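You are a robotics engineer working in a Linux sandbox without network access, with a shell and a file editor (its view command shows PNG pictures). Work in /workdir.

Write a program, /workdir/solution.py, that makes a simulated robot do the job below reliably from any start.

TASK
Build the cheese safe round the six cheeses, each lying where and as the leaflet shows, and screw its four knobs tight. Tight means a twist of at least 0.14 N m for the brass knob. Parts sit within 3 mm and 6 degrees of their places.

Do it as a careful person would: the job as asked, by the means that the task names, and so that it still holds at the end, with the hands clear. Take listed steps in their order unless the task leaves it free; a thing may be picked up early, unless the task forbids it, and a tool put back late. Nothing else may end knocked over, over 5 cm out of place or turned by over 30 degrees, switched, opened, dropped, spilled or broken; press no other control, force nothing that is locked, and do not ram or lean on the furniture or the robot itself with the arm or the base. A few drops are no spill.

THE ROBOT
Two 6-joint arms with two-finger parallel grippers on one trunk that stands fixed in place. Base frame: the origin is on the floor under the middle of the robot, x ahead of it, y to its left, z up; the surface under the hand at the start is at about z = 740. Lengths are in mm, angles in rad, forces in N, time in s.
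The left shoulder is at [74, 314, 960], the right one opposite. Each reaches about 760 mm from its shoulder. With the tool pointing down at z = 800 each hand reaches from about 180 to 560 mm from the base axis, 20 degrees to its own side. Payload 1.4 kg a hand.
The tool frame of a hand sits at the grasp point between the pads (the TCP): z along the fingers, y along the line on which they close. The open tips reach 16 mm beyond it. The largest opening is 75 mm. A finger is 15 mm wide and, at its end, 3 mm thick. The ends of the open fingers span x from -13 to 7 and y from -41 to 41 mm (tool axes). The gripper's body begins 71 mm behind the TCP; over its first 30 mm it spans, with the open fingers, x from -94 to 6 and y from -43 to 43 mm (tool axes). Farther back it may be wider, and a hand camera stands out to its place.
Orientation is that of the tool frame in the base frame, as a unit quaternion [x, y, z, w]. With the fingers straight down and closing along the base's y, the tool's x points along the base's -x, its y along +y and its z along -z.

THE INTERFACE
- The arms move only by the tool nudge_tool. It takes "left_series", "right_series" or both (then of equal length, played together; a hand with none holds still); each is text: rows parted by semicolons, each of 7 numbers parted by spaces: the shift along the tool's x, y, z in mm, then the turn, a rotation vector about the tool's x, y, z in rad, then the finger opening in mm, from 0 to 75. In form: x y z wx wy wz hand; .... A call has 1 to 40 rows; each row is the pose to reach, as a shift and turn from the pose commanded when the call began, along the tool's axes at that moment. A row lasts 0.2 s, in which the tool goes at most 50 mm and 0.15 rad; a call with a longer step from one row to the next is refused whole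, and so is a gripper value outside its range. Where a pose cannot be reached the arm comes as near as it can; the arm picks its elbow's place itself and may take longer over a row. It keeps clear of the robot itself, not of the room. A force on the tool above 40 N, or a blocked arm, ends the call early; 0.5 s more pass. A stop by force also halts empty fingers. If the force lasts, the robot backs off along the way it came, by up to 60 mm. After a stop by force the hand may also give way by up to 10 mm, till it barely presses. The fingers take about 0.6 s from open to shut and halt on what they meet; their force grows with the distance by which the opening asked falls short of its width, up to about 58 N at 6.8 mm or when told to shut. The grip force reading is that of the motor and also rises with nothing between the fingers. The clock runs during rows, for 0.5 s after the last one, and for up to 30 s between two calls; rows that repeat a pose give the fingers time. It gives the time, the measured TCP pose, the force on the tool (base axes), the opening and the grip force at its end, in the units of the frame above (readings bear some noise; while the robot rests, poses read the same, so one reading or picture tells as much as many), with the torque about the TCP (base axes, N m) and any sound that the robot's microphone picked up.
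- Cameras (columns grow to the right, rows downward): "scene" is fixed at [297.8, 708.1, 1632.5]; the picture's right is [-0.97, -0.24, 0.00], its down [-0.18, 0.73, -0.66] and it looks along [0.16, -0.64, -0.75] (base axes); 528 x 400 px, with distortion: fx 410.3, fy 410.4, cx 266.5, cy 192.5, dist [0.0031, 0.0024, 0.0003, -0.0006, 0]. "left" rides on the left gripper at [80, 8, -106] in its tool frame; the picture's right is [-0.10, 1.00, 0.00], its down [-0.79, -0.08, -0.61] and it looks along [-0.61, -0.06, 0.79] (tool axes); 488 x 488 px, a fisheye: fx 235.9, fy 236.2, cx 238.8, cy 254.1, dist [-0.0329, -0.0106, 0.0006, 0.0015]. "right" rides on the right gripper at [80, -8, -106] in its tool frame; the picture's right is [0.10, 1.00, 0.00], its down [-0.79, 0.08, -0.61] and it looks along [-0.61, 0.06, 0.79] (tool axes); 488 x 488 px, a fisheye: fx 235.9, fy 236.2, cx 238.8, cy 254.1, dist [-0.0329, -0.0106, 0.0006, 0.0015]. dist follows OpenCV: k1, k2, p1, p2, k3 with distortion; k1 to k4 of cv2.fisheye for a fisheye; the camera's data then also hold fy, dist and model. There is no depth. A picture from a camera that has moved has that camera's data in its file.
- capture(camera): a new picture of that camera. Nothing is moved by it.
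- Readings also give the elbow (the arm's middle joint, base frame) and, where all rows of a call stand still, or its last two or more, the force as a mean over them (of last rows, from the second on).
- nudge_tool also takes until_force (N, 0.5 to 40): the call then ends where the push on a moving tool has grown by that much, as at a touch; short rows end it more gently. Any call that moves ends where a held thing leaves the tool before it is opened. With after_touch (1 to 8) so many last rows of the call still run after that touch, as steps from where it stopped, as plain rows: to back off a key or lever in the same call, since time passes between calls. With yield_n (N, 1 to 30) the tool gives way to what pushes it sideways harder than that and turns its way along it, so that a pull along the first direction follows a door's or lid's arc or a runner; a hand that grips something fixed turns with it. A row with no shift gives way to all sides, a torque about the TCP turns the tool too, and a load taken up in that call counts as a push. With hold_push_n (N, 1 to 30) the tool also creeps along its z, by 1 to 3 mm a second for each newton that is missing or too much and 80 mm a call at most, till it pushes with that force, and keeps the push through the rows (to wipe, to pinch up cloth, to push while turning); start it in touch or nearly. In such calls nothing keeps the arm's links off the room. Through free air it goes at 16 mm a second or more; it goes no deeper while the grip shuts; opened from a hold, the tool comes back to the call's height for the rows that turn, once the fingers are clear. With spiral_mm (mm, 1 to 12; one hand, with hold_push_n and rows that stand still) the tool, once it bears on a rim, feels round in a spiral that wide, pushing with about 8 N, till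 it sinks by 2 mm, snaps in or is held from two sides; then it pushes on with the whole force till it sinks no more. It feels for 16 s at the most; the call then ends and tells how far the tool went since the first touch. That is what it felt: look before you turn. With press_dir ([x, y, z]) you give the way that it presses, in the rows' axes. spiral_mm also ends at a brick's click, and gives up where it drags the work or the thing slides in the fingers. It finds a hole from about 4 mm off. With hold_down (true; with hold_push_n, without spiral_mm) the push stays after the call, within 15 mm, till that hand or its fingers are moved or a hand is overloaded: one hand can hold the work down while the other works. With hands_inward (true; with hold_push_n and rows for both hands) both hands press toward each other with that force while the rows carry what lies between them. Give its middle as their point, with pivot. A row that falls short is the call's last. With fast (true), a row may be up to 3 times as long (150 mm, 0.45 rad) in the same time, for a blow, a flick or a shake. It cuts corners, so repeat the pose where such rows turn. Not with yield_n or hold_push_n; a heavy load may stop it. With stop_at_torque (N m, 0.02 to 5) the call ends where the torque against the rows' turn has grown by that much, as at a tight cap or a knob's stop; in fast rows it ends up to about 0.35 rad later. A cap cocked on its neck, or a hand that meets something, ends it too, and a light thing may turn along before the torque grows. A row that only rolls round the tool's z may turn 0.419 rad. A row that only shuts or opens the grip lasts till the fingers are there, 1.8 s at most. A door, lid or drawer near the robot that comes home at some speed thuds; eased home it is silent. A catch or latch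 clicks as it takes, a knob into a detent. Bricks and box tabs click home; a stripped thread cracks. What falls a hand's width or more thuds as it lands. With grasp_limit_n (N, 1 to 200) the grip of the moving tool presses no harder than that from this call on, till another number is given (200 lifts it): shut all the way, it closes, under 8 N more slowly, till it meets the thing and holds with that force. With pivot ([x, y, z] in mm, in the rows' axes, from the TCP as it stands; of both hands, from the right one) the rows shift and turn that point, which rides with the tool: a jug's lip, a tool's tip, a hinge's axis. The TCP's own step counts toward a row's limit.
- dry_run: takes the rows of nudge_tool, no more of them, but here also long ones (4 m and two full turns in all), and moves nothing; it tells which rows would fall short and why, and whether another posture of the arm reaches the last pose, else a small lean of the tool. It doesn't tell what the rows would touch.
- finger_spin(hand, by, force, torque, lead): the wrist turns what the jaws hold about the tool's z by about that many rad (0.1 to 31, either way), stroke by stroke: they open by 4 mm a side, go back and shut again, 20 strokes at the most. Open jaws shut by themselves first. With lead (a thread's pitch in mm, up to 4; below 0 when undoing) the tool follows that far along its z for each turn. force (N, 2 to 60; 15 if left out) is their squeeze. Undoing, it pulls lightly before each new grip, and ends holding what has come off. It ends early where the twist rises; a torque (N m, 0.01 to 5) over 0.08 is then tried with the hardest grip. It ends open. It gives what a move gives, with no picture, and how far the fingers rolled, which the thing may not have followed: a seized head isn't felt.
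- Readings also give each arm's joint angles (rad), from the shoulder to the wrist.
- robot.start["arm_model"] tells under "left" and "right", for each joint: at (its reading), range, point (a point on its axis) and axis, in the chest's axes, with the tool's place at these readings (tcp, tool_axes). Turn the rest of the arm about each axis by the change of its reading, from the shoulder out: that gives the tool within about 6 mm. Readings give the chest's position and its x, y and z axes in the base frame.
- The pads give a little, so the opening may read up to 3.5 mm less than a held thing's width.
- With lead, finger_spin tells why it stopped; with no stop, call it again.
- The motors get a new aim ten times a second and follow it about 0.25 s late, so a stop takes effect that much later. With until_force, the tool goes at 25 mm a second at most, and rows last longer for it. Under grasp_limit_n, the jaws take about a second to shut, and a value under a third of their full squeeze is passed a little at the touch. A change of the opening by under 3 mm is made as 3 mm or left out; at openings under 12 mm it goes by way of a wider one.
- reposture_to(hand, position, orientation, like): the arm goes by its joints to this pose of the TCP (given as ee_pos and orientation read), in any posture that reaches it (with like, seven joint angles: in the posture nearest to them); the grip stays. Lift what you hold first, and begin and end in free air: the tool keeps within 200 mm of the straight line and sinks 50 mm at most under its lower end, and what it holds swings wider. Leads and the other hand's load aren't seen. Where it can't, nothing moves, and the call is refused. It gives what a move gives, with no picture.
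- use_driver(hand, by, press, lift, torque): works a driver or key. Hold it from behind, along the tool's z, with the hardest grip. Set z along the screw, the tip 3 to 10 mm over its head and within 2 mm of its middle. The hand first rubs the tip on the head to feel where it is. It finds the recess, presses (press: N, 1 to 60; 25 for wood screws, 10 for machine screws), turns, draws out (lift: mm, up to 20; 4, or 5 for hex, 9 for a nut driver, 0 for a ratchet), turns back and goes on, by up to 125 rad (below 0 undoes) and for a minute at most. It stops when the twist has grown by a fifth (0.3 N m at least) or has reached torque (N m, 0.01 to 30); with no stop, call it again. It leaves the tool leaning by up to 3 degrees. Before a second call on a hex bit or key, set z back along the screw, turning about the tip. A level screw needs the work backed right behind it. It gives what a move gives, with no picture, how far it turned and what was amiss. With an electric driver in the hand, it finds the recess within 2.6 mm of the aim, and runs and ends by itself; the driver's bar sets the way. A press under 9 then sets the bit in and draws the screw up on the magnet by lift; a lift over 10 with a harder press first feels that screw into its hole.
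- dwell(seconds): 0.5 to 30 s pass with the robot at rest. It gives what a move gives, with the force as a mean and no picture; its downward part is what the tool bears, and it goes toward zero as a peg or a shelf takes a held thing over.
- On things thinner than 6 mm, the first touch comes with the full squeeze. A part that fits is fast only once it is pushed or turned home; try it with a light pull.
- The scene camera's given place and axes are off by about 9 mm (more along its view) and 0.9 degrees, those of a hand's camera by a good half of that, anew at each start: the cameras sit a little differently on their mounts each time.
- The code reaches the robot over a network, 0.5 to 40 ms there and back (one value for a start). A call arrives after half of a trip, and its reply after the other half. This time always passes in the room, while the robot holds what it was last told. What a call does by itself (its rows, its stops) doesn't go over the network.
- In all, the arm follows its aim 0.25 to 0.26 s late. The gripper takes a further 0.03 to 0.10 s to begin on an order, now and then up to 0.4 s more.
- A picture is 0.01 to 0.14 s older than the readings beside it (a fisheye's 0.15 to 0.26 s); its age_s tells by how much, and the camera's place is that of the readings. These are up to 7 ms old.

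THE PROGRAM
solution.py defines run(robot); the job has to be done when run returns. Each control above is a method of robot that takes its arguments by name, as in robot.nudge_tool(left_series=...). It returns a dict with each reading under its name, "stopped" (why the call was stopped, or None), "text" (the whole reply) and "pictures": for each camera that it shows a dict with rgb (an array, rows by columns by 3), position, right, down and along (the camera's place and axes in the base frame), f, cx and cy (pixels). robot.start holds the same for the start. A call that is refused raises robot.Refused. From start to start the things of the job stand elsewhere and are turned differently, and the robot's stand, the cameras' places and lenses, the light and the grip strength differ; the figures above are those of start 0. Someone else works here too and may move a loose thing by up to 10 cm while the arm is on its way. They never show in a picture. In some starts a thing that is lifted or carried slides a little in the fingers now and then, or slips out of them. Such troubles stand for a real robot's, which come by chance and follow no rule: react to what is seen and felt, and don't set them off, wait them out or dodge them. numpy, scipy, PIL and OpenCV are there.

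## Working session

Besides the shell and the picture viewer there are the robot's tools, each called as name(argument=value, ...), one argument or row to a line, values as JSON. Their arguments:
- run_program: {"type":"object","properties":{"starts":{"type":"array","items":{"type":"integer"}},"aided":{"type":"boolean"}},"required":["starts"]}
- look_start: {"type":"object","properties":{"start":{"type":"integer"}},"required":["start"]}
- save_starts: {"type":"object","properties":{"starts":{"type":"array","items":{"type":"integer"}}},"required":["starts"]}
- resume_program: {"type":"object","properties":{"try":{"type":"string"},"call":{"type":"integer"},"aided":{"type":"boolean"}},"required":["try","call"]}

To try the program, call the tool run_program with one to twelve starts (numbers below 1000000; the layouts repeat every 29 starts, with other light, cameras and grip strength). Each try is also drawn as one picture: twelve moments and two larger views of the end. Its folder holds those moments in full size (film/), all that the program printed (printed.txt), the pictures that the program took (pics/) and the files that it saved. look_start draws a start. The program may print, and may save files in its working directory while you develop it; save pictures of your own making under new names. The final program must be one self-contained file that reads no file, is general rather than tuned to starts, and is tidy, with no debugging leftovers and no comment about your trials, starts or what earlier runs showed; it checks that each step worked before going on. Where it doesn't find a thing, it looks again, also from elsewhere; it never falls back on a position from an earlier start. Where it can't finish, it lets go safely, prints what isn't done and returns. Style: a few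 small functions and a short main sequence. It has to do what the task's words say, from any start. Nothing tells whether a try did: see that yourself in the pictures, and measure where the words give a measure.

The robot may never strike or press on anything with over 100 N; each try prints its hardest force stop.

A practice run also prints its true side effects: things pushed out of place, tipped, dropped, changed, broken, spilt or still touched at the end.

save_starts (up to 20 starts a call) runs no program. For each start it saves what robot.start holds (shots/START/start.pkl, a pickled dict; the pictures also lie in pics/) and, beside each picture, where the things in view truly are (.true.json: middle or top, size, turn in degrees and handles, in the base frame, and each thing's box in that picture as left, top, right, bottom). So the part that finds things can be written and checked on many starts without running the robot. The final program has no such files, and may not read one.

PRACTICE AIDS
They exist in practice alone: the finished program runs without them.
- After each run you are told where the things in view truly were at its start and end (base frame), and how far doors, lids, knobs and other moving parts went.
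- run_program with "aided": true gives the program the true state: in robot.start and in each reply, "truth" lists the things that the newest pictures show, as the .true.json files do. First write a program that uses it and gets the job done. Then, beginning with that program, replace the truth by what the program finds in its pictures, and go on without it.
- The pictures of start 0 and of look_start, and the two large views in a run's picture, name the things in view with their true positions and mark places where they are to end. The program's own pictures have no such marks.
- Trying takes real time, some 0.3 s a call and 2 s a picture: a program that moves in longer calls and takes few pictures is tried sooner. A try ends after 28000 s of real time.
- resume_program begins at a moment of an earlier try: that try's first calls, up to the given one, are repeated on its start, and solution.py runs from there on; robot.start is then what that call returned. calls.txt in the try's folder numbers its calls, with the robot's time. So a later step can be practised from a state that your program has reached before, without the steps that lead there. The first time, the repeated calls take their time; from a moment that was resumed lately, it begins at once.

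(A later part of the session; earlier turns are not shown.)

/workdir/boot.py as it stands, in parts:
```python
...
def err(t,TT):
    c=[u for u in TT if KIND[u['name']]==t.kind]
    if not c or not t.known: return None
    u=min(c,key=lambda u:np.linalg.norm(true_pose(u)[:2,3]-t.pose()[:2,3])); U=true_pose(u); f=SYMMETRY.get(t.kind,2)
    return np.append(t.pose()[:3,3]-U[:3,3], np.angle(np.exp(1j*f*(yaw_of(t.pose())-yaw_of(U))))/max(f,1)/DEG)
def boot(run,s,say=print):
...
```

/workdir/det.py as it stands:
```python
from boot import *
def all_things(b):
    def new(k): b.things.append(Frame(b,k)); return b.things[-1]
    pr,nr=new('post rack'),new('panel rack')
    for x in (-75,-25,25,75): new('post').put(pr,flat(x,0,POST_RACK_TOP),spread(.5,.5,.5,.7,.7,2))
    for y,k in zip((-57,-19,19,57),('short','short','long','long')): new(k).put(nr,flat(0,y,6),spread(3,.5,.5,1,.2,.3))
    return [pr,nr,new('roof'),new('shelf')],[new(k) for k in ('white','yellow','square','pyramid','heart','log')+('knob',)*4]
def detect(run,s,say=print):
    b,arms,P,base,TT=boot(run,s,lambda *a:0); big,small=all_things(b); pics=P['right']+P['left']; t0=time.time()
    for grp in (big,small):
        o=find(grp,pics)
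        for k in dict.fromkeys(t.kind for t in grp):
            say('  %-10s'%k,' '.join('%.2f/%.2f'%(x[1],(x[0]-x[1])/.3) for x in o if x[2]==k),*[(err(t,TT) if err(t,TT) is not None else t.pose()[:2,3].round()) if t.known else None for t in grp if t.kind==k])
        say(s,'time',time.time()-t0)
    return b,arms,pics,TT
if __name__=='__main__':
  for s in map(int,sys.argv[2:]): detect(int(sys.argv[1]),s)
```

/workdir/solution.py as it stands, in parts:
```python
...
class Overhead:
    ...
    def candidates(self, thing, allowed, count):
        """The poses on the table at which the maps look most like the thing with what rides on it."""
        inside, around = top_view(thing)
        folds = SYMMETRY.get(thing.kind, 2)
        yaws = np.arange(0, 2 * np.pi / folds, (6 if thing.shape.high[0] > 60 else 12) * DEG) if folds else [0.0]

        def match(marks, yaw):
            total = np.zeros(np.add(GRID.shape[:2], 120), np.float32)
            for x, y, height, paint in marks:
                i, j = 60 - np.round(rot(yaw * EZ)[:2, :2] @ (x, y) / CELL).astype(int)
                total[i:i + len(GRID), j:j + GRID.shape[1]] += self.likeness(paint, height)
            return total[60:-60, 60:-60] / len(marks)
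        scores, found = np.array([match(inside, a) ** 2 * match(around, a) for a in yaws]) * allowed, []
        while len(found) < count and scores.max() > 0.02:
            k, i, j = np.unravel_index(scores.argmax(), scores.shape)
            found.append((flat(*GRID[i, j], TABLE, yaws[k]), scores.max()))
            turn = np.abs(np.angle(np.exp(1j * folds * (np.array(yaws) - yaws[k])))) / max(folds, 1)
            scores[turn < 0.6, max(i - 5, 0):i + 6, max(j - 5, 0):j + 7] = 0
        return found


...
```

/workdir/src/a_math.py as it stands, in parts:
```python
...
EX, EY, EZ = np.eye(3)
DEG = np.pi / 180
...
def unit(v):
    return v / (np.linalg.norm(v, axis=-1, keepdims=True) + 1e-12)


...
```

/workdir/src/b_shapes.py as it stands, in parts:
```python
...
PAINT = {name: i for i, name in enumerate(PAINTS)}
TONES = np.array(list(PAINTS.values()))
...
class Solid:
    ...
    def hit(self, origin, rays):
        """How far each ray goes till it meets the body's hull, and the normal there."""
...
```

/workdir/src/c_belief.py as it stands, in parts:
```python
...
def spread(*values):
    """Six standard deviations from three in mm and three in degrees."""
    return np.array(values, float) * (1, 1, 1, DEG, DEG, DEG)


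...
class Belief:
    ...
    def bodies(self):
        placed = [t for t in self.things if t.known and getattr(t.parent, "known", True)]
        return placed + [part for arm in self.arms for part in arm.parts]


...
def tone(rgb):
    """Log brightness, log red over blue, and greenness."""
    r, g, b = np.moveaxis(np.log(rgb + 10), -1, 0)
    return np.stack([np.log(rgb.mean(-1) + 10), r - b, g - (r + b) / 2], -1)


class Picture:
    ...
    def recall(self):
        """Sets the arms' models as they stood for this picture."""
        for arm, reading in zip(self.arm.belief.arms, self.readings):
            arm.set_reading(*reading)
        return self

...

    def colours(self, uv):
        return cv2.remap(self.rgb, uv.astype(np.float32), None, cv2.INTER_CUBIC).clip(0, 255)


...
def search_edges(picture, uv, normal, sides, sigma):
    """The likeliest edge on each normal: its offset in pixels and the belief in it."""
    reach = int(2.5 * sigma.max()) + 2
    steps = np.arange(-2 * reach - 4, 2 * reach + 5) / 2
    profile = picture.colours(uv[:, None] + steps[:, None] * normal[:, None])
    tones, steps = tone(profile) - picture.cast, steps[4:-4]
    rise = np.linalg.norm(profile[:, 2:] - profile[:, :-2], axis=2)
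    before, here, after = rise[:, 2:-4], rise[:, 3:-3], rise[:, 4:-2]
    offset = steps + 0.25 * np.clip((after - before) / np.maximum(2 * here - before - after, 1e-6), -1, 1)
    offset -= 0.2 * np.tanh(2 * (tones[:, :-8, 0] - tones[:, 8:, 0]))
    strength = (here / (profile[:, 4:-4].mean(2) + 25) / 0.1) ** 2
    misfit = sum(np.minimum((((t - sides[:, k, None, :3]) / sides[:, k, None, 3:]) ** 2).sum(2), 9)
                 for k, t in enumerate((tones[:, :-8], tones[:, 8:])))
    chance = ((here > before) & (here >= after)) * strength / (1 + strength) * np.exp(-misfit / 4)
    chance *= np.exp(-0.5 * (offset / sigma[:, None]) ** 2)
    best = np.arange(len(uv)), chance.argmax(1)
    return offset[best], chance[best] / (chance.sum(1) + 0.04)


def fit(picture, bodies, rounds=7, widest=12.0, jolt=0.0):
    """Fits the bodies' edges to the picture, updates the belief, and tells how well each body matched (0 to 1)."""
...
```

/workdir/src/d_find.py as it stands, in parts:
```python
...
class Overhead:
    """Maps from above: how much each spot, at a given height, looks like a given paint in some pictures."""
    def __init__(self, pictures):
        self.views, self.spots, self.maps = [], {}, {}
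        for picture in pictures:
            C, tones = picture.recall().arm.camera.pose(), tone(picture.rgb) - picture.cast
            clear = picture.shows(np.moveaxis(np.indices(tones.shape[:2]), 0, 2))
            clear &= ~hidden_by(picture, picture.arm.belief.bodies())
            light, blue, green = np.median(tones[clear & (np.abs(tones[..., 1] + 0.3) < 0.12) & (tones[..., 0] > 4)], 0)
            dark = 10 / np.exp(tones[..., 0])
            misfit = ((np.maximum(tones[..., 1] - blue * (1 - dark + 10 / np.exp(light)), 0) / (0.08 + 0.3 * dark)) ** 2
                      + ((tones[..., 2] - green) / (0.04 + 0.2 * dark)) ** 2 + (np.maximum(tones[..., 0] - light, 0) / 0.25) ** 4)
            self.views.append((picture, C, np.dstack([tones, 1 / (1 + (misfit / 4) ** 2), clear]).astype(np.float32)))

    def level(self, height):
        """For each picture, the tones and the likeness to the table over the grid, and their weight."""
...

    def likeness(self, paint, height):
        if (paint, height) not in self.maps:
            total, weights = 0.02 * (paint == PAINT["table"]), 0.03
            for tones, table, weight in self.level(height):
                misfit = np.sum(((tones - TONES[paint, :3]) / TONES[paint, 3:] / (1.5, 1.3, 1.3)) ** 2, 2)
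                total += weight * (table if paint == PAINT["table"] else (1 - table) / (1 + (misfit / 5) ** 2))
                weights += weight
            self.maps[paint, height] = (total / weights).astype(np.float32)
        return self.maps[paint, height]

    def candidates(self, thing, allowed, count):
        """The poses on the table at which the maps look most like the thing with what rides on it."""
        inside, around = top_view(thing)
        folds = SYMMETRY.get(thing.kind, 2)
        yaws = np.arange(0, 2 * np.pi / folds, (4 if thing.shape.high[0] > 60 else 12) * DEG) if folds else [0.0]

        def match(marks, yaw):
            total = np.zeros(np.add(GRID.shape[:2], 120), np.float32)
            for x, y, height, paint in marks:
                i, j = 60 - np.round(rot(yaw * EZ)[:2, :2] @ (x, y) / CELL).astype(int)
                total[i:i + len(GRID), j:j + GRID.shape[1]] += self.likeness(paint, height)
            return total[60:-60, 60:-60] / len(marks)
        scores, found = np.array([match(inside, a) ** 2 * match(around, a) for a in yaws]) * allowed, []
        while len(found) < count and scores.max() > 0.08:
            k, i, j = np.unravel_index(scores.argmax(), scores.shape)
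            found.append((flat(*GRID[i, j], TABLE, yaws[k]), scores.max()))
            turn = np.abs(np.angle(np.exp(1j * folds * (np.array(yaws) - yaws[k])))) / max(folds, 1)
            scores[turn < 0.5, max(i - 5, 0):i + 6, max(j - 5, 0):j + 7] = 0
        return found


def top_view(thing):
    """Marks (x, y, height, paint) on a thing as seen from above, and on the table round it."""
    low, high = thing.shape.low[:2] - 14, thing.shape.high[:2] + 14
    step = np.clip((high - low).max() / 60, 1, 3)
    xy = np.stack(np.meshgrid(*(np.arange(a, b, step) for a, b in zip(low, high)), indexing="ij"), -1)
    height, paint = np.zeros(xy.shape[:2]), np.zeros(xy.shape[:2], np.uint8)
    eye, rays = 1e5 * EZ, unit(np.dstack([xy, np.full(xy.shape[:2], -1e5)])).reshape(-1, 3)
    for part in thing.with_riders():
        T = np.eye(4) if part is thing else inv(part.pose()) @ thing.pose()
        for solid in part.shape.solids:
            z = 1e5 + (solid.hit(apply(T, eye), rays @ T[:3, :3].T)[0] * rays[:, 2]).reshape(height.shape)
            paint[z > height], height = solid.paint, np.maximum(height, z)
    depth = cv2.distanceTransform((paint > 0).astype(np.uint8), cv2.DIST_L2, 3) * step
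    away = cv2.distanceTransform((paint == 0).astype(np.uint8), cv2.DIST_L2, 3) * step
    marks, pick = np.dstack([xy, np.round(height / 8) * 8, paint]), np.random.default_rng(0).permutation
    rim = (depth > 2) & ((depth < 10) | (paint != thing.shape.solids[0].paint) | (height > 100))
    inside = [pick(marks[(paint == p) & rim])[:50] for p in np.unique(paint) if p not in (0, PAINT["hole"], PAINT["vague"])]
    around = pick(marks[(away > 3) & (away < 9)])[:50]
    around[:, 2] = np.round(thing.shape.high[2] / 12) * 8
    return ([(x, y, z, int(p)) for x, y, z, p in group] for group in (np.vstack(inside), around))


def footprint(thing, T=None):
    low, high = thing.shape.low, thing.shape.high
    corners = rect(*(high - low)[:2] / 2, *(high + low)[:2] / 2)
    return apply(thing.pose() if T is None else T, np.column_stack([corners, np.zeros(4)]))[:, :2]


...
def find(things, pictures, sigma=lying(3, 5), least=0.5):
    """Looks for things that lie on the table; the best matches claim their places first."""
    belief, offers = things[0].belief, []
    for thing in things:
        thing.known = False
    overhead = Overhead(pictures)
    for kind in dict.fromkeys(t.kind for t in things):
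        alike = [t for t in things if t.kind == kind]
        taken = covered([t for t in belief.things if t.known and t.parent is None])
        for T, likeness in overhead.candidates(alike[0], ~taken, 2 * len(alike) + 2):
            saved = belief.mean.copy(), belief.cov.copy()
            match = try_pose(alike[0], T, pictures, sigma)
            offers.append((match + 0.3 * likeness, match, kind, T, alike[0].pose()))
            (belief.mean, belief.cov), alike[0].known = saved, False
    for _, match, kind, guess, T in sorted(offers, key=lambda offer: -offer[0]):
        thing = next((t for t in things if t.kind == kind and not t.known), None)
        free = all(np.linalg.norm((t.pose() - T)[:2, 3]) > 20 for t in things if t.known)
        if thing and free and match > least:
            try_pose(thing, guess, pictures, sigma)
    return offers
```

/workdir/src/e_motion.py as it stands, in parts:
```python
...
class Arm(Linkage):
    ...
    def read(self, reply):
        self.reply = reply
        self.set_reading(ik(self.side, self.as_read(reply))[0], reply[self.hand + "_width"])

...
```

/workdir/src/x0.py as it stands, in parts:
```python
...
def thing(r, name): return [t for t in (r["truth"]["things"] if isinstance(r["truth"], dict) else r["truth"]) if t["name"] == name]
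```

```bash
cd /workdir && cat dims.py fit4.py; cat shots/0/pics/000_left.true.json | head -c 900
```

```text
from dev import *
import inspect
BUILD={'base':(base_shape,()),'post':(post_shape,()),'short':(panel_shape,(67,)),'long':(panel_shape,(92,)),'shelf':(shelf_shape,()),'roof':(roof_shape,()),
 'knob':(round_shape,('brass',)),'white':(round_shape,('white',)),'yellow':(round_shape,('yellow',)),'square':(square_shape,()),'pyramid':(pyramid_shape,()),'heart':(heart_shape,()),'log':(log_shape,()),
 'post rack':(post_rack_shape,()),'panel rack':(panel_rack_shape,()),'finger+':(finger_shape,(1,)),'finger-':(finger_shape,(-1,))}
GROUP={'short':'panel','long':'panel','finger+':'finger','finger-':'finger'}
DIMS={}
for k,(f,a) in BUILD.items():
    DIMS[GROUP.get(k,k)]={n:float(p.default) for n,p in inspect.signature(f).parameters.items() if p.default is not p.empty}
DIMS['knob'].update(r=10,height=18,bevel=3.5,drop=3); DIMS['white'].update(r=23,height=34,bevel=3,drop=2); DIMS['yellow'].update(r=23,height=26,bevel=3,drop=3)
def build(k,**kw): f,a=BUILD[k]; return f(*a,**{**DIMS[GROUP.get(k,k)],**kw})
def rebuild(free):
    D={}
    for k in BUILD:
        g=GROUP.get(k,k)
        if g not in free: continue
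        for n in free[g]: DIMS[g][n]+=1e-5*np.random.rand()
        s=build(k); SHAPES[k].__dict__.update(s.__dict__); D[k]={}
        for n in free[g]:
            for e in (1e-7,-1e-7):
                p=build(k,**{n:DIMS[g][n]+e}).points
                if p.shape==s.points.shape and np.abs(p-s.points).max()<1e-4: D[k][g,n]=(p-s.points)/e; break
            else: print('nodiff',k,n)
    return D
class Normal:
    def __init__(s): s.ix={}; s.n=0; s.H=np.zeros((3000,3000)); s.b=np.zeros(3000)
    def at(s,key,n,sigma,value=0):
        if key not in s.ix:
            s.ix[key]=i=np.arange(s.n,s.n+n); s.n+=n; s.H[i,i]+=1/np.square(sigma); s.b[i]-=value/np.square(sigma)
        return s.ix[key]
    def add(s,i,J,o,w): s.H[np.ix_(i,i)]+=(J.T*w)@J; s.b[i]+=J.T@(w*o)
    def solve(s):
        C=np.linalg.inv(s.H[:s.n,:s.n]); x=C@s.b[:s.n]; return {k:(x[i],np.sqrt(np.diag(C))[i]) for k,i in s.ix.items()}
def rows(N,pic,body,index,sides,D,sig,cols,scale=.3):
    uv,normal,J=edge_geometry(pic,body,index); o,w=search_edges(pic,uv,normal,sides,np.full(len(index),sig))
    ii=[i for i,A in cols]; JJ=[J@A for i,A in cols]; g=J[:,:3]@body.pose()[:3,:3]
    for key,d in D.get(body.kind,{}).items():
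        ii.append(N.at(key,1,1.0 if key[1] not in('slope','back') else .05)); JJ.append(np.sum(g*d[index],1)[:,None])
    ii.append(N.at(('bias',''),1,.3)); dl=sides[:,0,0]-sides[:,1,0]; JJ.append(np.tanh(dl/.5)[:,None]*N.use_bias)
    N.add(np.concatenate(ii),np.hstack(JJ),o,w*scale/(.6*sig)**2); return o,w
def update(S,free):
    for g in free:
        for n in free[g]:
            if (g,n) in S: DIMS[g][n]+=S[g,n][0][0]
def show(S,free):
    for g in free: print(g,', '.join('%s=%.2f(%.2f)'%(n,DIMS[g][n],S[g,n][1][0]) for n in free[g] if (g,n) in S))
    print('bias',S['bias',''])
class Fixed:
    """stand-in camera with own pose"""
    def __init__(s,T): s.T=T
    def pose(s): return s.T
def ad(T):
    R=T[:3,:3]; return np.block([[R,np.cross(T[:3,3],R.T).T],[0*R,R]])
def lens_rows(pic,body,index,N,key):
    uv,normal,J=edge_geometry(pic,body,index); d=uv-pic.centre; r2=np.sum((d/pic.focal)**2,1); dn=np.sum(d*normal,1)
    return N.at(key,4,np.array([.01,3,3,.01])*N.use_lens+1e-7),np.column_stack([dn,normal,dn*r2])
def batch(sets,free,its=4,use_lens=1,use_bias=1,maxfar=420):
    """sets: list of (belief, [(pic, C)]) ; things get re-fitted"""
    lens={}
    for it in range(its):
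        D=rebuild(free); N=Normal(); N.use_bias=use_bias; N.use_lens=use_lens; st={}
        for si,(b,views) in enumerate(sets):
            for vi,v in enumerate(views):
                pic,C=v; arm=pic.arm
                for a,(q,w) in zip(b.arms,pic.readings): a.q,a.width=q,w; a.load=gravity(*chain(a.side,q)); a.parts[0].pivot=pose(w/2*EY); a.parts[1].pivot=pose(-w/2*EY)
                cam=arm.camera; arm.camera=Fixed(C)
                for p in arm.parts: p.parent=Fixed(C@inv(cam.local()))
                ci=N.at(('c',si,vi),6,spread(5,5,5,1,1,1))
                for t,(i,sd) in visible_edges(pic,[t for t in b.things if t.known]).items():
                    if np.linalg.norm(t.pose()[:3,3]-C[:3,3])>maxfar and t.kind not in('base',): continue
                    ti=N.at(('t',si,id(t)),6,t.sig,b.mean[t.index]); 
                    uv,normal,J=edge_geometry(pic,t,i); sig=max(.7,1.5-.4*it); o,w=search_edges(pic,uv,normal,sd,np.full(len(i),sig))
                    li,lJ=lens_rows(pic,t,i,N,('l',si,arm.side))
                    ii=[ci,ti,li]; JJ=[-J@ad(C),J@ad(t.pose()),lJ]; g=J[:,:3]@t.pose()[:3,:3]
                    for key,d in D.get(t.kind,{}).items(): ii.append(N.at(key,1,1.0)); JJ.append(np.sum(g*d[i],1)[:,None])
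                    ii.append(N.at(('bias',''),1,.3)); JJ.append(np.tanh((sd[:,0,0]-sd[:,1,0])/.5)[:,None]*use_bias)
                    N.add(np.concatenate(ii),np.hstack(JJ),o,w*.2/(.6*sig)**2); st.setdefault(t.kind,[]).append((w.mean(),np.sqrt((o*o*w).sum()/(w.sum()+1e-9))))
                arm.camera=cam
                for p in arm.parts: p.parent=arm
        S=N.solve(); update(S,free)
        for si,(b,views) in enumerate(sets):
            for t in b.things:
                if ('t',si,id(t)) in S: b.mean[t.index]+=S['t',si,id(t)][0]
            for vi,v in enumerate(views):
                v[1]=v[1]@twist(S['c',si,vi][0]); k=('l',si,v[0].arm.side)
                if k in S: x=S[k][0]; v[0].focal=v[0].focal*(1+x[0]); v[0].centre=v[0].centre+x[1:3]; v[0].dist=v[0].dist+(x[3],0,0,0)
        for k in S:
            if k[0]=='l': lens[k]=lens.get(k,0)+S[k][0]*(100,1,1,100)
        print(it,' '.join('%s %.2f/%.2f'%(k,*np.mean(v,0)) for k,v in st.items()))
    show(S,free); print(lens); return S
from dev import *
from scipy.optimize import least_squares
sets=pickle.load(open('tmp/cams.pkl','rb'))[:3]
for V in sets:
  for side in (1,-1):
    v=[(r[0 if side>0 else 1][0],M,C) for s,r,M,C in V if s==side]
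    tau=[gravity(*chain(side,q)) for q,_,_ in v]
    for mode in ('','b','s','bs'):
        def res(x):
            o=[]
            for (q,M,C),t in zip(v,tau):
                B=pose((60,300*side,920))@twist(x[18:24])@pose((-60,-300*side,-920)) if 'b' in mode else np.eye(4)
                D=inv(B@fk(side,q+x[:6]+x[6:12]*t+(x[24:30]*np.tanh(t/.05) if 's' in mode else 0))@M@twist(x[12:18]))@C; o.append(np.r_[D[:3,3],rotvec(D[:3,:3])*300])
            return np.r_[np.ravel(o),.5*x/np.r_[[.03]*6,[.01]*6,[6]*3,[.01]*3,[3]*3,[.02]*3,[.01]*6]]
        s=least_squares(res,np.zeros(30),x_scale='jac',loss='soft_l1',max_nfev=8); e=s.fun[:6*len(v)].reshape(-1,6); x=s.x
        print(side,'%2s'%mode,len(v),np.median(abs(e[:,:3]),0)*1.48,np.median(abs(e[:,3:]),0)*1.48/300/DEG,'off',x[:6]/DEG,'sag',x[7:11]/DEG,'cam',x[12:15],*(('B',x[18:21],x[21:23]/DEG) if 'b' in mode else ()),*(('S',x[25:]/DEG) if 's' in mode else ()))
{"time_s": 0.0, "things": [{"name": "marble base", "centre": [688.0, 15.0, 752.0], "size": [240.0, 190.0, 24.0], "yaw": 176.0, "tilt": 0, "foot_top_z": [740.0, 764.0], "box": [58, 315, 119, 368]}, {"name": "grooved post", "centre": [494.0, 318.0, 820.0], "size": [26.0, 26.0, 147.0], "yaw": 89.0, "tilt": 0, "foot_top_z": [747.0, 894.0]}, {"name": "grooved post", "centre": [493.0, 268.0, 820.0], "size": [26.0, 26.0, 147.0], "yaw": 89.0, "tilt": 0, "foot_top_z": [747.0, 894.0]}, {"name": "grooved post", "centre": [492.0, 218.0, 820.0], "size": [26.0, 26.0, 147.0], "yaw": 89.0, "tilt": 0, "foot_top_z": [747.0, 894.0], "box": [96, 303, 127, 364]}, {"name": "grooved post", "centre": [492.0, 168.0, 820.0], "size": [26.0, 26.0, 147.0], "yaw": 89.0, "tilt": 0, "foot_top_z": [747.0, 894.0], "box": [77, 303, 117, 364]}, {"name": "short gauze panel", "centre": [573.0, 240.0, 800.0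], "size": [134.0, 
```

```bash
cd /workdir && export OMP_NUM_THREADS=1; cat > z.py <<'E'
from det import *
for s in map(int,sys.argv[1:]):
    b,arms,pics,TT=detect(17,s,lambda *a:0)
    pickle.dump((b,arms,pics,TT),open('tmp/det%d.pkl'%s,'wb'))
    for it in range(3):
        th=[t for t in b.bodies() if err(t,TT) is not None]
        print(s,it,' '.join('%s(%.1f %.1f)'%(t.kind[:3],*err(t,TT)[:2]) for t in th))
        for h,a in arms.items(): print('      ',h,b.mean[a.foot.index]/spread(1,1,1,1,1,1),b.mean[a.offset]/DEG,b.mean[a.camera.index]/spread(1,1,1,1,1,1))
        if it<2:
            for p in pics: fit(p.recall(),b.bodies())
E
(python z.py 3 21 > tmp/a.txt 2>&1 & python z.py 9 14 > tmp/b.txt 2>&1; wait); cat tmp/a.txt tmp/b.txt | cut -c1-300
```

```text
3 0 bas(-4.1 0.3) pos(-3.7 1.0) pos(-4.0 0.9) pos(-4.2 1.1) pos(-4.6 0.8) sho(67.9 -14.1) sho(28.5 -13.5) lon(-41.1 17.3) lon(-78.8 23.1) roo(-3.8 -1.6) she(-2.7 -2.1) whi(-3.0 -0.3) yel(-4.7 -0.5) pyr(-3.7 -0.9) hea(-2.9 -2.4) log(-8.1 -0.1)
       left [ 2.39 -3.   -4.72 -0.28 -1.23  0.  ] [ 0.19 -0.03 -0.04  1.75  1.21 -1.9 ] [-2.41 -0.34 -4.62 -0.24  0.23 -0.54]
       right [-23.33  -5.08   2.18  -0.27  -0.58   0.  ] [ 0.23 -0.12 -0.35 -4.47 -0.44  2.71] [-2.18 -0.97  0.57 -0.22  0.6  -0.31]
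3 1 bas(-4.1 -0.4) pos(-5.7 -0.4) pos(-6.0 -0.6) pos(-6.4 -0.3) pos(-7.0 -0.7) sho(67.9 -14.2) sho(29.0 -14.7) lon(-41.5 16.0) lon(-79.4 21.6) roo(-2.3 -2.4) she(-1.6 -3.6) whi(-4.2 -1.9) yel(-5.2 -1.8) pyr(-3.6 -2.5) hea(-3.1 -4.0) log(-7.8 -2.6)
       left [ 1.17 -5.04 -3.77 -0.31 -1.28  0.  ] [ 0.04  0.09  0.01  1.6   1.18 -1.92] [-2.31 -0.19 -4.63 -0.18  0.19 -0.54]
       right [-23.68  -5.89   2.39  -0.3   -0.79  -0.  ] [ 0.2   0.09 -0.16 -4.8  -0.47  2.59] [-2.01 -0.98  0.56 -0.22  0.54 -0.29]
3 2 bas(-4.4 -0.4) pos(-6.2 -0.4) pos(-6.5 -0.7) pos(-6.9 -0.4) pos(-7.6 -0.7) sho(67.3 -13.9) sho(28.9 -14.7) lon(-41.9 15.9) lon(-80.2 21.5) roo(-2.5 -2.5) she(-1.8 -3.9) whi(-4.6 -2.0) yel(-5.6 -1.9) pyr(-3.8 -2.6) hea(-3.3 -4.1) log(-8.4 -2.6)
       left [ 0.35 -5.14 -3.4  -0.29 -1.32  0.  ] [ 0.01  0.19  0.01  1.53  1.16 -1.9 ] [-2.27 -0.15 -4.64 -0.15  0.18 -0.54]
       right [-24.15  -6.     2.64  -0.28  -0.82  -0.  ] [ 0.2   0.16 -0.12 -4.88 -0.48  2.56] [-2.01 -0.98  0.56 -0.23  0.54 -0.29]
21 0 bas(-5.1 1.9) pos(-4.0 1.8) pos(-4.5 2.2) pos(-4.0 2.7) pos(-4.8 2.0) sho(64.6 -17.9) sho(25.8 -9.0) lon(-36.6 34.6) lon(-70.1 53.5) roo(-3.2 1.5) she(-3.5 -0.1) whi(-6.6 1.8) yel(-4.4 0.4) pyr(-5.3 0.7) hea(-4.7 0.5) log(-5.1 3.1)
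       left [-18.07   5.41  -4.58  -0.3   -1.33  -0.  ] [-0.07 -0.17 -0.42 -2.97 -1.05  1.09] [-1.25  3.16 -5.4  -0.04  0.96 -0.16]
       right [12.54 -6.06 -3.81  0.02 -0.9  -0.  ] [ 0.05 -0.05 -0.31  4.13 -1.26  3.72] [ 4.64 -8.26  4.23  0.43  0.57 -0.02]
21 1 bas(-5.3 2.2) pos(-5.8 3.1) pos(-6.3 3.5) pos(-6.0 4.1) pos(-7.0 3.4) sho(68.2 -17.8) sho(30.3 -8.9) lon(-30.5 36.2) lon(-63.6 55.5) roo(-3.5 2.1) she(-3.8 -0.2) whi(-6.8 1.9) yel(-5.3 0.2) pyr(-6.1 0.7) hea(-4.9 0.3) log(-6.1 3.3)
       left [-20.78   5.14   0.69  -0.12  -0.96  -0.  ] [-0.53  0.18 -0.32 -3.42 -1.39  0.76] [-1.51  3.25 -5.42 -0.01  1.05 -0.2 ]
       right [ 10.84  -5.35 -12.97   0.15  -1.43   0.  ] [ 0.    0.63 -2.25  5.92 -1.22  3.48] [ 4.98 -8.31  4.23  0.4   0.44  0.  ]
21 2 bas(-6.5 -0.1) pos(-6.4 0.7) pos(-6.7 1.1) pos(-6.2 1.9) pos(-7.1 1.2) sho(68.3 -19.9) sho(30.5 -11.3) lon(-29.3 34.3) lon(-63.1 52.9) roo(-5.5 -0.2) she(-5.8 -1.9) whi(-7.5 -0.2) yel(-6.9 -1.3) pyr(-7.3 -1.2) hea(-6.3 -1.6) log(-6.5 0.9)
       left [-22.13   3.46   0.96  -0.09  -1.21   0.  ] [-0.46  0.43 -0.33 -3.6  -1.4   0.74] [-1.53  3.27 -5.42 -0.    1.06 -0.2 ]
       right [  9.54  -5.76 -11.2    0.17  -1.51   0.  ] [-0.22  0.61 -1.82  5.46 -1.22  3.4 ] [ 4.99 -8.26  4.23  0.43  0.43  0.01]
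9 0 bas(-2.7 0.7) pos(-2.8 0.9) pos(-3.3 1.2) pos(-4.5 1.4) pos(-4.6 0.9) sho(72.2 3.7) sho(34.9 4.1) lon(-41.3 4.8) lon(-79.4 4.2) roo(-2.1 -0.4) she(-2.9 -0.1) yel(-3.2 -0.5) pyr(-4.6 -0.1) hea(-2.9 -0.6) log(-4.8 0.6)
       left [-0.77  1.16  1.12 -0.55 -0.9  -0.  ] [ 0.1   0.38 -0.21  0.67  0.05 -0.86] [ 5.32  5.42 -8.1  -0.25  0.55  0.22]
       right [ 9.96 -1.71  1.25 -0.12 -0.48 -0.  ] [ 0.36  0.09 -0.21  2.89  0.16  0.9 ] [-4.18 -3.2   7.58 -0.6   0.14  0.41]
9 1 bas(-2.5 1.7) pos(-3.3 1.8) pos(-3.5 1.9) pos(-4.7 2.1) pos(-4.9 1.5) sho(70.2 5.3) sho(34.3 4.0) lon(-42.4 6.1) lon(-81.2 5.7) roo(-1.9 0.8) she(-1.8 0.0) yel(-3.7 0.4) pyr(-3.4 0.7) hea(-3.4 0.4) log(-5.8 1.2)
       left [-2.05  1.6  -1.41 -0.37 -1.35  0.  ] [-0.13  0.45 -0.21  0.51 -0.24 -1.01] [ 5.22  5.49 -8.12 -0.23  0.58  0.21]
       right [ 8.83 -0.46  0.1  -0.09 -0.69  0.  ] [ 0.39  0.32 -0.37  2.86  0.2   0.75] [-3.91 -3.24  7.57 -0.62  0.03  0.43]
9 2 bas(-2.6 1.9) pos(-3.3 2.0) pos(-3.3 2.2) pos(-4.6 2.3) pos(-4.8 1.7) sho(69.8 5.6) sho(34.9 4.2) lon(-42.4 6.4) lon(-81.2 5.9) roo(-2.0 1.0) she(-2.0 0.3) yel(-3.8 0.7) pyr(-3.4 1.0) hea(-3.5 0.6) log(-5.7 1.5)
       left [-2.    1.77 -1.68 -0.34 -1.39  0.  ] [-0.16  0.48 -0.22  0.53 -0.29 -1.05] [ 5.18  5.5  -8.14 -0.22  0.6   0.21]
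       right [ 8.59 -0.02 -0.17 -0.09 -0.65 -0.  ] [ 0.37  0.3  -0.43  2.91  0.2   0.73] [-3.87 -3.27  7.57 -0.63  0.02  0.43]
14 0 bas(-1.3 -0.7) pos(-1.1 1.4) pos(-1.5 0.9) pos(-1.6 1.2) pos(-1.5 0.7) sho(0.0 -0.1) sho(-0.3 -0.4) lon(-0.3 0.8) lon(-0.5 0.4) roo(-1.5 -1.2) she(-1.9 -1.7) whi(-2.2 -0.8) yel(-0.7 0.1) pyr(-1.8 -1.0) hea(-2.7 -1.4)
       left [-0.93  4.1  -1.05 -0.52 -0.71 -0.  ] [ 0.41 -0.05 -0.29  0.25  0.95  5.27] [-1.3   0.71  0.3  -0.19  0.43 -0.14]
       right [-3.21 -8.19  2.61  0.05 -0.54 -0.  ] [ 0.41  0.1  -0.34 -0.38  0.13  7.65] [ 2.91 -5.03  6.26 -0.47  0.99  0.06]
14 1 bas(-0.8 -1.1) pos(-1.8 1.2) pos(-2.1 0.8) pos(-2.2 1.2) pos(-1.9 0.8) sho(-1.0 0.2) sho(-1.4 -0.0) lon(-1.1 1.0) lon(-1.3 0.6) roo(-1.8 -1.7) she(-2.6 -1.9) whi(-1.9 -1.0) yel(-1.4 -0.2) pyr(-1.8 -0.7) hea(-2.5 -0.8)
       left [-2.78  3.39  0.38 -0.25 -0.79 -0.  ] [ 0.28 -0.11  0.02 -0.27  0.87  5.23] [-1.24  0.61  0.38 -0.22  0.41 -0.13]
       right [-4.88 -6.85  4.22  0.09 -0.77  0.  ] [ 0.22  0.37 -0.14 -0.86  0.15  7.54] [ 2.98 -5.01  6.26 -0.46  0.96  0.06]
14 2 bas(-0.9 -1.2) pos(-1.8 1.3) pos(-2.0 0.8) pos(-2.1 1.4) pos(-1.7 0.9) sho(-0.8 0.3) sho(-1.2 -0.1) lon(-0.9 0.9) lon(-1.0 0.4) roo(-2.2 -1.7) she(-2.9 -1.7) whi(-2.1 -0.8) yel(-1.4 -0.2) pyr(-2.0 -0.5) hea(-2.7 -0.7)
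       left [-2.76  3.7   0.84 -0.23 -0.79 -0.  ] [ 0.31 -0.12  0.12 -0.38  0.85  5.24] [-1.23  0.6   0.41 -0.23  0.4  -0.13]
       right [-5.27 -6.42  4.55  0.08 -0.77  0.  ] [ 0.16  0.36 -0.08 -0.94  0.14  7.53] [ 2.97 -4.99  6.26 -0.45  0.96  0.06]
```

```bash
cd /workdir && python - <<'E'
p='src/d_find.py'; s=open(p).read()
a=s.index('def top_view'); e=s.index('def footprint')
s=s[:a]+'''def top_view(shape):
    """Marks (x, y, height, paint) on a shape as seen from above, and on the table round it."""
    low, high = shape.low[:2] - 14, shape.high[:2] + 14
    step = np.clip((high - low).max() / 60, 1, 3)
    xy = np.stack(np.meshgrid(*(np.arange(a, b, step) for a, b in zip(low, high)), indexing="ij"), -1)
    height, paint = np.zeros(xy.shape[:2]), np.zeros(xy.shape[:2], np.uint8)
    rays = unit(np.dstack([xy, np.full(xy.shape[:2], -1e5)])).reshape(-1, 3)
    for solid in shape.solids:
        z = 1e5 + (solid.hit(1e5 * EZ, rays)[0] * rays[:, 2]).reshape(height.shape)
        paint[z > height], height = solid.paint, np.maximum(height, z)
    depth, away = (cv2.distanceTransform(m.astype(np.uint8), cv2.DIST_L2, 3) * step for m in (paint > 0, paint == 0))
    marks, pick = np.dstack([xy, np.round(height / 8) * 8, paint]), np.random.default_rng(0).permutation
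    rim = (depth > 2) & ((depth < 10) | (paint == PAINT["mat"]))
    inside = [pick(marks[(paint == p) & rim])[:50] for p in np.unique(paint[rim]) if p != PAINT["hole"]]
    around = pick(marks[(away > 3) & (away < 9)])[:50]
    around[:, 2] = np.round(shape.high[2] / 12) * 8
    return ([(x, y, z, int(p)) for x, y, z, p in group] for group in (np.vstack(inside), around))


'''+s[e:]
s=s.replace("inside, around = top_view(thing)","inside, around = top_view(thing.shape)").replace("look most like the thing with what rides on it","look most like the thing")
s=s.replace("match(inside, a) ** 2 * match(around, a)","(match(inside, a) * match(around, a)) ** 2").replace("scores.max() > 0.08","scores.max() > 0.02")
s=s.replace('''    def candidates(self''','''    def table_top(self):
        """Where the table's top is, with the small things on it."""
        seen = cv2.morphologyEx((self.likeness(PAINT["table"], 0) > 0.5).astype(np.uint8), cv2.MORPH_OPEN, np.ones((3, 3)))
        return cv2.morphologyEx(seen, cv2.MORPH_CLOSE, np.ones((35, 35)), borderValue=0) > 0

    def candidates(self''')
s=s.replace('''        for T, likeness in overhead.candidates(alike[0], ~taken, 2 * len(alike) + 2):''','''        allowed = ~taken & (overhead.table_top() | (alike[0].shape.high[0] > 60))
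        for T, likeness in overhead.candidates(alike[0], allowed, len(alike) + 4):''')
open(p,'w').write(s)
E
export OMP_NUM_THREADS=1; (python det.py 17 0 14 17 > tmp/a.txt 2>&1 & python det.py 17 3 9 21 > tmp/b.txt 2>&1; wait); cat tmp/a.txt tmp/b.txt | grep -v "roof\|shelf\|yellow\|square" | cut -c1-150
```

```text
  post rack  0.22/0.26 0.16/0.24 0.16/0.22 0.16/0.22 0.16/0.21 None
  panel rack 0.39/0.15 0.15/0.12 0.14/0.12 0.31/0.11 0.15/0.11 None
0 time 10.641032457351685
  white      0.84/0.45 0.53/0.32 0.57/0.21 0.18/0.20 0.27/0.19 [-4.78  3.33 -0.1   0.  ]
  pyramid    0.45/0.56 0.45/0.55 0.45/0.49 0.38/0.36 0.72/0.36 [-4.09  2.03  0.04  0.85]
  heart      0.80/0.43 0.49/0.42 0.43/0.38 0.45/0.38 0.46/0.35 [-4.04  2.47 -0.06  0.45]
  log        0.73/0.37 0.30/0.23 0.28/0.22 0.30/0.22 0.29/0.22 [-4.64  2.76 -0.09 -0.04]
  knob       0.77/0.55 0.79/0.52 0.76/0.40 0.76/0.20 0.37/0.18 0.30/0.15 0.41/0.15 0.29/0.12 [425. 361.] [430. 417.] [375. 272.] [669. 389.]
0 time 19.73341155052185
  post rack  0.69/0.29 0.63/0.28 0.18/0.27 0.27/0.25 0.17/0.24 [289. 214.]
  panel rack 0.78/0.25 0.31/0.21 0.62/0.21 0.33/0.16 0.28/0.15 [465. 241.]
14 time 10.316736698150635
  white      0.72/0.45 0.51/0.36 0.54/0.26 0.32/0.20 0.29/0.17 [-3.22 -0.58 -0.    0.  ]
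  pyramid    0.39/0.48 0.34/0.45 0.79/0.43 0.34/0.42 0.58/0.33 [-2.86 -0.76 -0.06  0.45]
  heart      0.69/0.56 0.50/0.54 0.44/0.44 0.44/0.43 0.44/0.40 [-3.41 -1.22 -0.11  0.39]
  log        0.32/0.21 0.23/0.21 0.30/0.21 0.32/0.20 0.28/0.19 None
  knob       0.71/0.59 0.81/0.45 0.78/0.45 0.30/0.22 0.41/0.22 0.33/0.20 0.34/0.19 0.35/0.18 [466. 431.] [ 413. -130.] [253. -30.] None
14 time 19.751487255096436
  post rack  0.22/0.27 0.21/0.27 0.19/0.26 0.58/0.24 0.20/0.23 [372. 334.]
  panel rack 0.71/0.20 0.58/0.17 0.24/0.14 0.23/0.14 0.29/0.14 [537. 262.]
17 time 10.319351434707642
  white      0.53/0.28 0.55/0.23 0.33/0.17 0.27/0.16 0.25/0.16 None
  pyramid    0.79/0.39 0.52/0.30 0.40/0.30 0.32/0.25 0.27/0.15 [-3.1  -1.58  0.   -1.92]
  heart      0.72/0.44 0.41/0.37 0.46/0.37 0.50/0.34 0.51/0.34 [-4.15 -0.8  -0.08 -0.04]
  log        0.28/0.20 0.37/0.19 0.75/0.19 0.22/0.18 0.20/0.18 [-6.45  2.69 -0.07  0.86]
  knob       0.72/0.61 0.63/0.34 0.27/0.22 0.28/0.17 0.33/0.15 0.32/0.15 0.22/0.10 0.30/0.10 [383. 497.] [425. 307.] None None
17 time 19.787250757217407
  post rack  0.21/0.26 0.19/0.25 0.24/0.24 0.23/0.23 0.24/0.22 None
  panel rack 0.33/0.15 0.17/0.14 0.17/0.14 0.24/0.14 0.32/0.13 None
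3 time 9.967715740203857
  white      0.61/0.36 0.83/0.30 0.34/0.22 0.57/0.20 0.32/0.18 [-2.58  0.2  -0.15  0.  ]
  pyramid    0.49/0.44 0.53/0.43 0.38/0.38 0.81/0.37 0.44/0.37 [-3.94 -0.46 -0.08  2.96]
  heart      0.74/0.45 0.57/0.43 0.55/0.40 0.53/0.34 0.46/0.32 [-3.34 -1.56 -0.05 -0.32]
  log        0.76/0.45 0.43/0.29 0.23/0.23 0.35/0.22 0.51/0.22 [-5.32  2.5  -0.21 -0.55]
  knob       0.75/0.59 0.78/0.57 0.77/0.53 0.77/0.47 0.34/0.22 0.34/0.20 0.37/0.19 0.38/0.16 [420. 341.] [345. 172.] [357.  57.] [ 321. -306.]
3 time 19.112088203430176
  post rack  0.21/0.23 0.19/0.22 0.21/0.21 0.16/0.20 0.19/0.20 None
  panel rack 0.32/0.15 0.14/0.13 0.17/0.13 0.14/0.13 0.31/0.13 None
9 time 9.483200311660767
  white      0.53/0.30 0.57/0.29 0.28/0.23 0.43/0.20 0.23/0.19 None
  pyramid    0.79/0.43 0.45/0.34 0.35/0.33 0.39/0.31 0.48/0.26 [-3.74  0.47  0.03  0.69]
  heart      0.73/0.48 0.50/0.41 0.47/0.39 0.47/0.36 0.34/0.35 [-2.61 -0.33 -0.09 -0.14]
  log        0.81/0.44 0.17/0.23 0.50/0.23 0.33/0.23 0.53/0.21 [-3.23  1.35 -0.58  0.09]
  knob       0.80/0.48 0.81/0.43 0.82/0.38 0.81/0.34 0.29/0.22 0.27/0.18 0.38/0.18 0.39/0.16 [456. 226.] [420. -58.] [499. 249.] [578. 328.]
9 time 18.04558038711548
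  post rack  0.21/0.31 0.21/0.31 0.24/0.27 0.21/0.27 0.16/0.24 None
  panel rack 0.15/0.15 0.51/0.15 0.13/0.14 0.17/0.14 0.14/0.13 [657. 115.]
21 time 10.169007301330566
  white      0.77/0.45 0.53/0.27 0.51/0.26 0.26/0.21 0.23/0.18 [-5.68  2.86 -0.17  0.  ]
  pyramid    0.34/0.42 0.36/0.42 0.74/0.36 0.31/0.32 0.37/0.29 [-4.4   2.63 -0.11 -0.54]
  heart      0.69/0.45 0.44/0.39 0.45/0.37 0.41/0.36 0.40/0.35 [-3.44  2.24 -0.12  0.56]
  log        0.22/0.21 0.75/0.21 0.18/0.19 0.14/0.19 0.18/0.19 [-5.44  4.69 -0.22  1.01]
  knob       0.74/0.58 0.78/0.52 0.75/0.44 0.79/0.37 0.36/0.19 0.28/0.19 0.29/0.18 0.33/0.17 [322.  42.] [ 318. -118.] [345. 240.] [316. 289.]
21 time 19.73213791847229
```

```bash
cd /workdir && python - <<'E'
p='src/c_belief.py'; s=open(p).read()
s=s.replace('''    def colours(self, uv):''','''    def tones(self, rgb):
        return tone(rgb) - self.cast * np.clip((252 - rgb.max(-1, keepdims=True)) / 20, 0, 1)

    def colours(self, uv):''').replace("tone(profile) - picture.cast,","picture.tones(profile),")
open(p,'w').write(s)
p='src/d_find.py'; s=open(p).read()
s=s.replace("tone(picture.rgb) - picture.cast","picture.tones(picture.rgb)")
a=s.index('    def likeness'); e=s.index('    def table_top')
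s=s[:a]+'''    def likeness(self, paint, height):
        """A spot is free if some picture sees the table through it; else its paint is judged by all of them."""
        if (paint, height) not in self.maps:
            spots = self.level(height)
            weights = sum(weight for _, _, weight in spots) + 0.01
            free = np.minimum((sum(table * weight for _, table, weight in spots) + 0.003) / weights / 0.45, 1)
            if paint != PAINT["table"]:
                mean, sigma = TONES[paint, :3], TONES[paint, 3:] * (1.8, 1.3, 1.3)
                alike = sum(weight / (1 + (np.sum(((tones - mean) / sigma) ** 2, 2) / 5) ** 2) for tones, _, weight in spots)
                free = (1 - free) * alike / weights
            self.maps[paint, height] = free.astype(np.float32)
        return self.maps[paint, height]

'''+s[e:]
s=s.replace("around[:, 2] = np.round(shape.high[2] / 12) * 8","around[:, 2] = min(np.round(shape.high[2] / 12) * 8, inside[0][0, 2])")
open(p,'w').write(s)
E
cat > z.py <<'E'
from det import *
for s in map(int,sys.argv[1:]):
    b,arms,P,base,TT=boot(17,s,lambda *a:0); big,small=all_things(b); pics=P['right']+P['left']; o=Overhead(pics); r=''
    for t in big+small[:6]:
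        if t.kind=='square': continue
        names={'post rack':('post',),'panel rack':('short','long')}.get(t.kind,(t.kind,))
        c=np.mean([u['centre'][:2] for u in TT if KIND[u['name']] in names],0)
        C=o.candidates(t,True,6); d=[np.linalg.norm(T[:2,3]-c) for T,v in C]; k=int(np.argmin(np.array(d)>8))
        r+=' %s #%d d%.0f %.2f/%.2f;'%(t.kind[:6],k,d[k],C[k][1],max([v for (T,v),x in zip(C,d) if x>25]+[0]))
    print(s,r)
E
export OMP_NUM_THREADS=1; (python z.py 0 14 17 > tmp/a.txt 2>&1 & python z.py 3 9 21 > tmp/b.txt 2>&1; wait); cat tmp/a.txt tmp/b.txt
```

```text
0  post r #2 d4 0.28/0.33; panel  #0 d93 0.27/0.27; roof #0 d2 0.54/0.23; shelf #0 d3 0.41/0.41; white #0 d1 0.80/0.33; yellow #0 d7 0.31/0.09; pyrami #4 d2 0.23/0.62; heart #0 d2 0.81/0.69; log #0 d119 0.27/0.27;
14  post r #0 d2 0.50/0.35; panel  #0 d1 0.49/0.24; roof #0 d0 0.82/0.27; shelf #0 d2 0.63/0.51; white #0 d2 0.72/0.36; yellow #0 d2 0.60/0.16; pyrami #3 d2 0.35/0.53; heart #0 d2 0.84/0.72; log #0 d798 0.26/0.26;
17  post r #0 d0 0.42/0.31; panel  #0 d3 0.48/0.30; roof #0 d1 0.87/0.27; shelf #0 d1 0.57/0.46; white #0 d2 0.54/0.29; yellow #0 d1 0.68/0.11; pyrami #4 d1 0.22/0.42; heart #0 d3 0.76/0.61; log #0 d689 0.23/0.23;
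3  post r #0 d3 0.27/0.25; panel  #0 d8 0.21/0.19; roof #0 d1 0.57/0.28; shelf #0 d2 0.57/0.48; white #0 d2 0.70/0.37; yellow #0 d1 0.67/0.07; pyrami #4 d4 0.29/0.51; heart #0 d3 0.81/0.67; log #0 d5 0.29/0.27;
9  post r #0 d2 0.35/0.27; panel  #0 d132 0.26/0.26; roof #0 d3 0.64/0.23; shelf #0 d0 0.56/0.51; white #0 d1 0.33/0.28; yellow #0 d2 0.70/0.07; pyrami #4 d2 0.25/0.42; heart #0 d3 0.77/0.00; log #0 d567 0.27/0.27;
21  post r #0 d5 0.38/0.36; panel  #0 d9 0.31/0.21; roof #0 d1 0.83/0.26; shelf #0 d0 0.59/0.49; white #0 d3 0.81/0.26; yellow #0 d1 0.62/0.18; pyrami #5 d3 0.17/0.51; heart #0 d3 0.76/0.73; log #0 d456 0.25/0.25;
```

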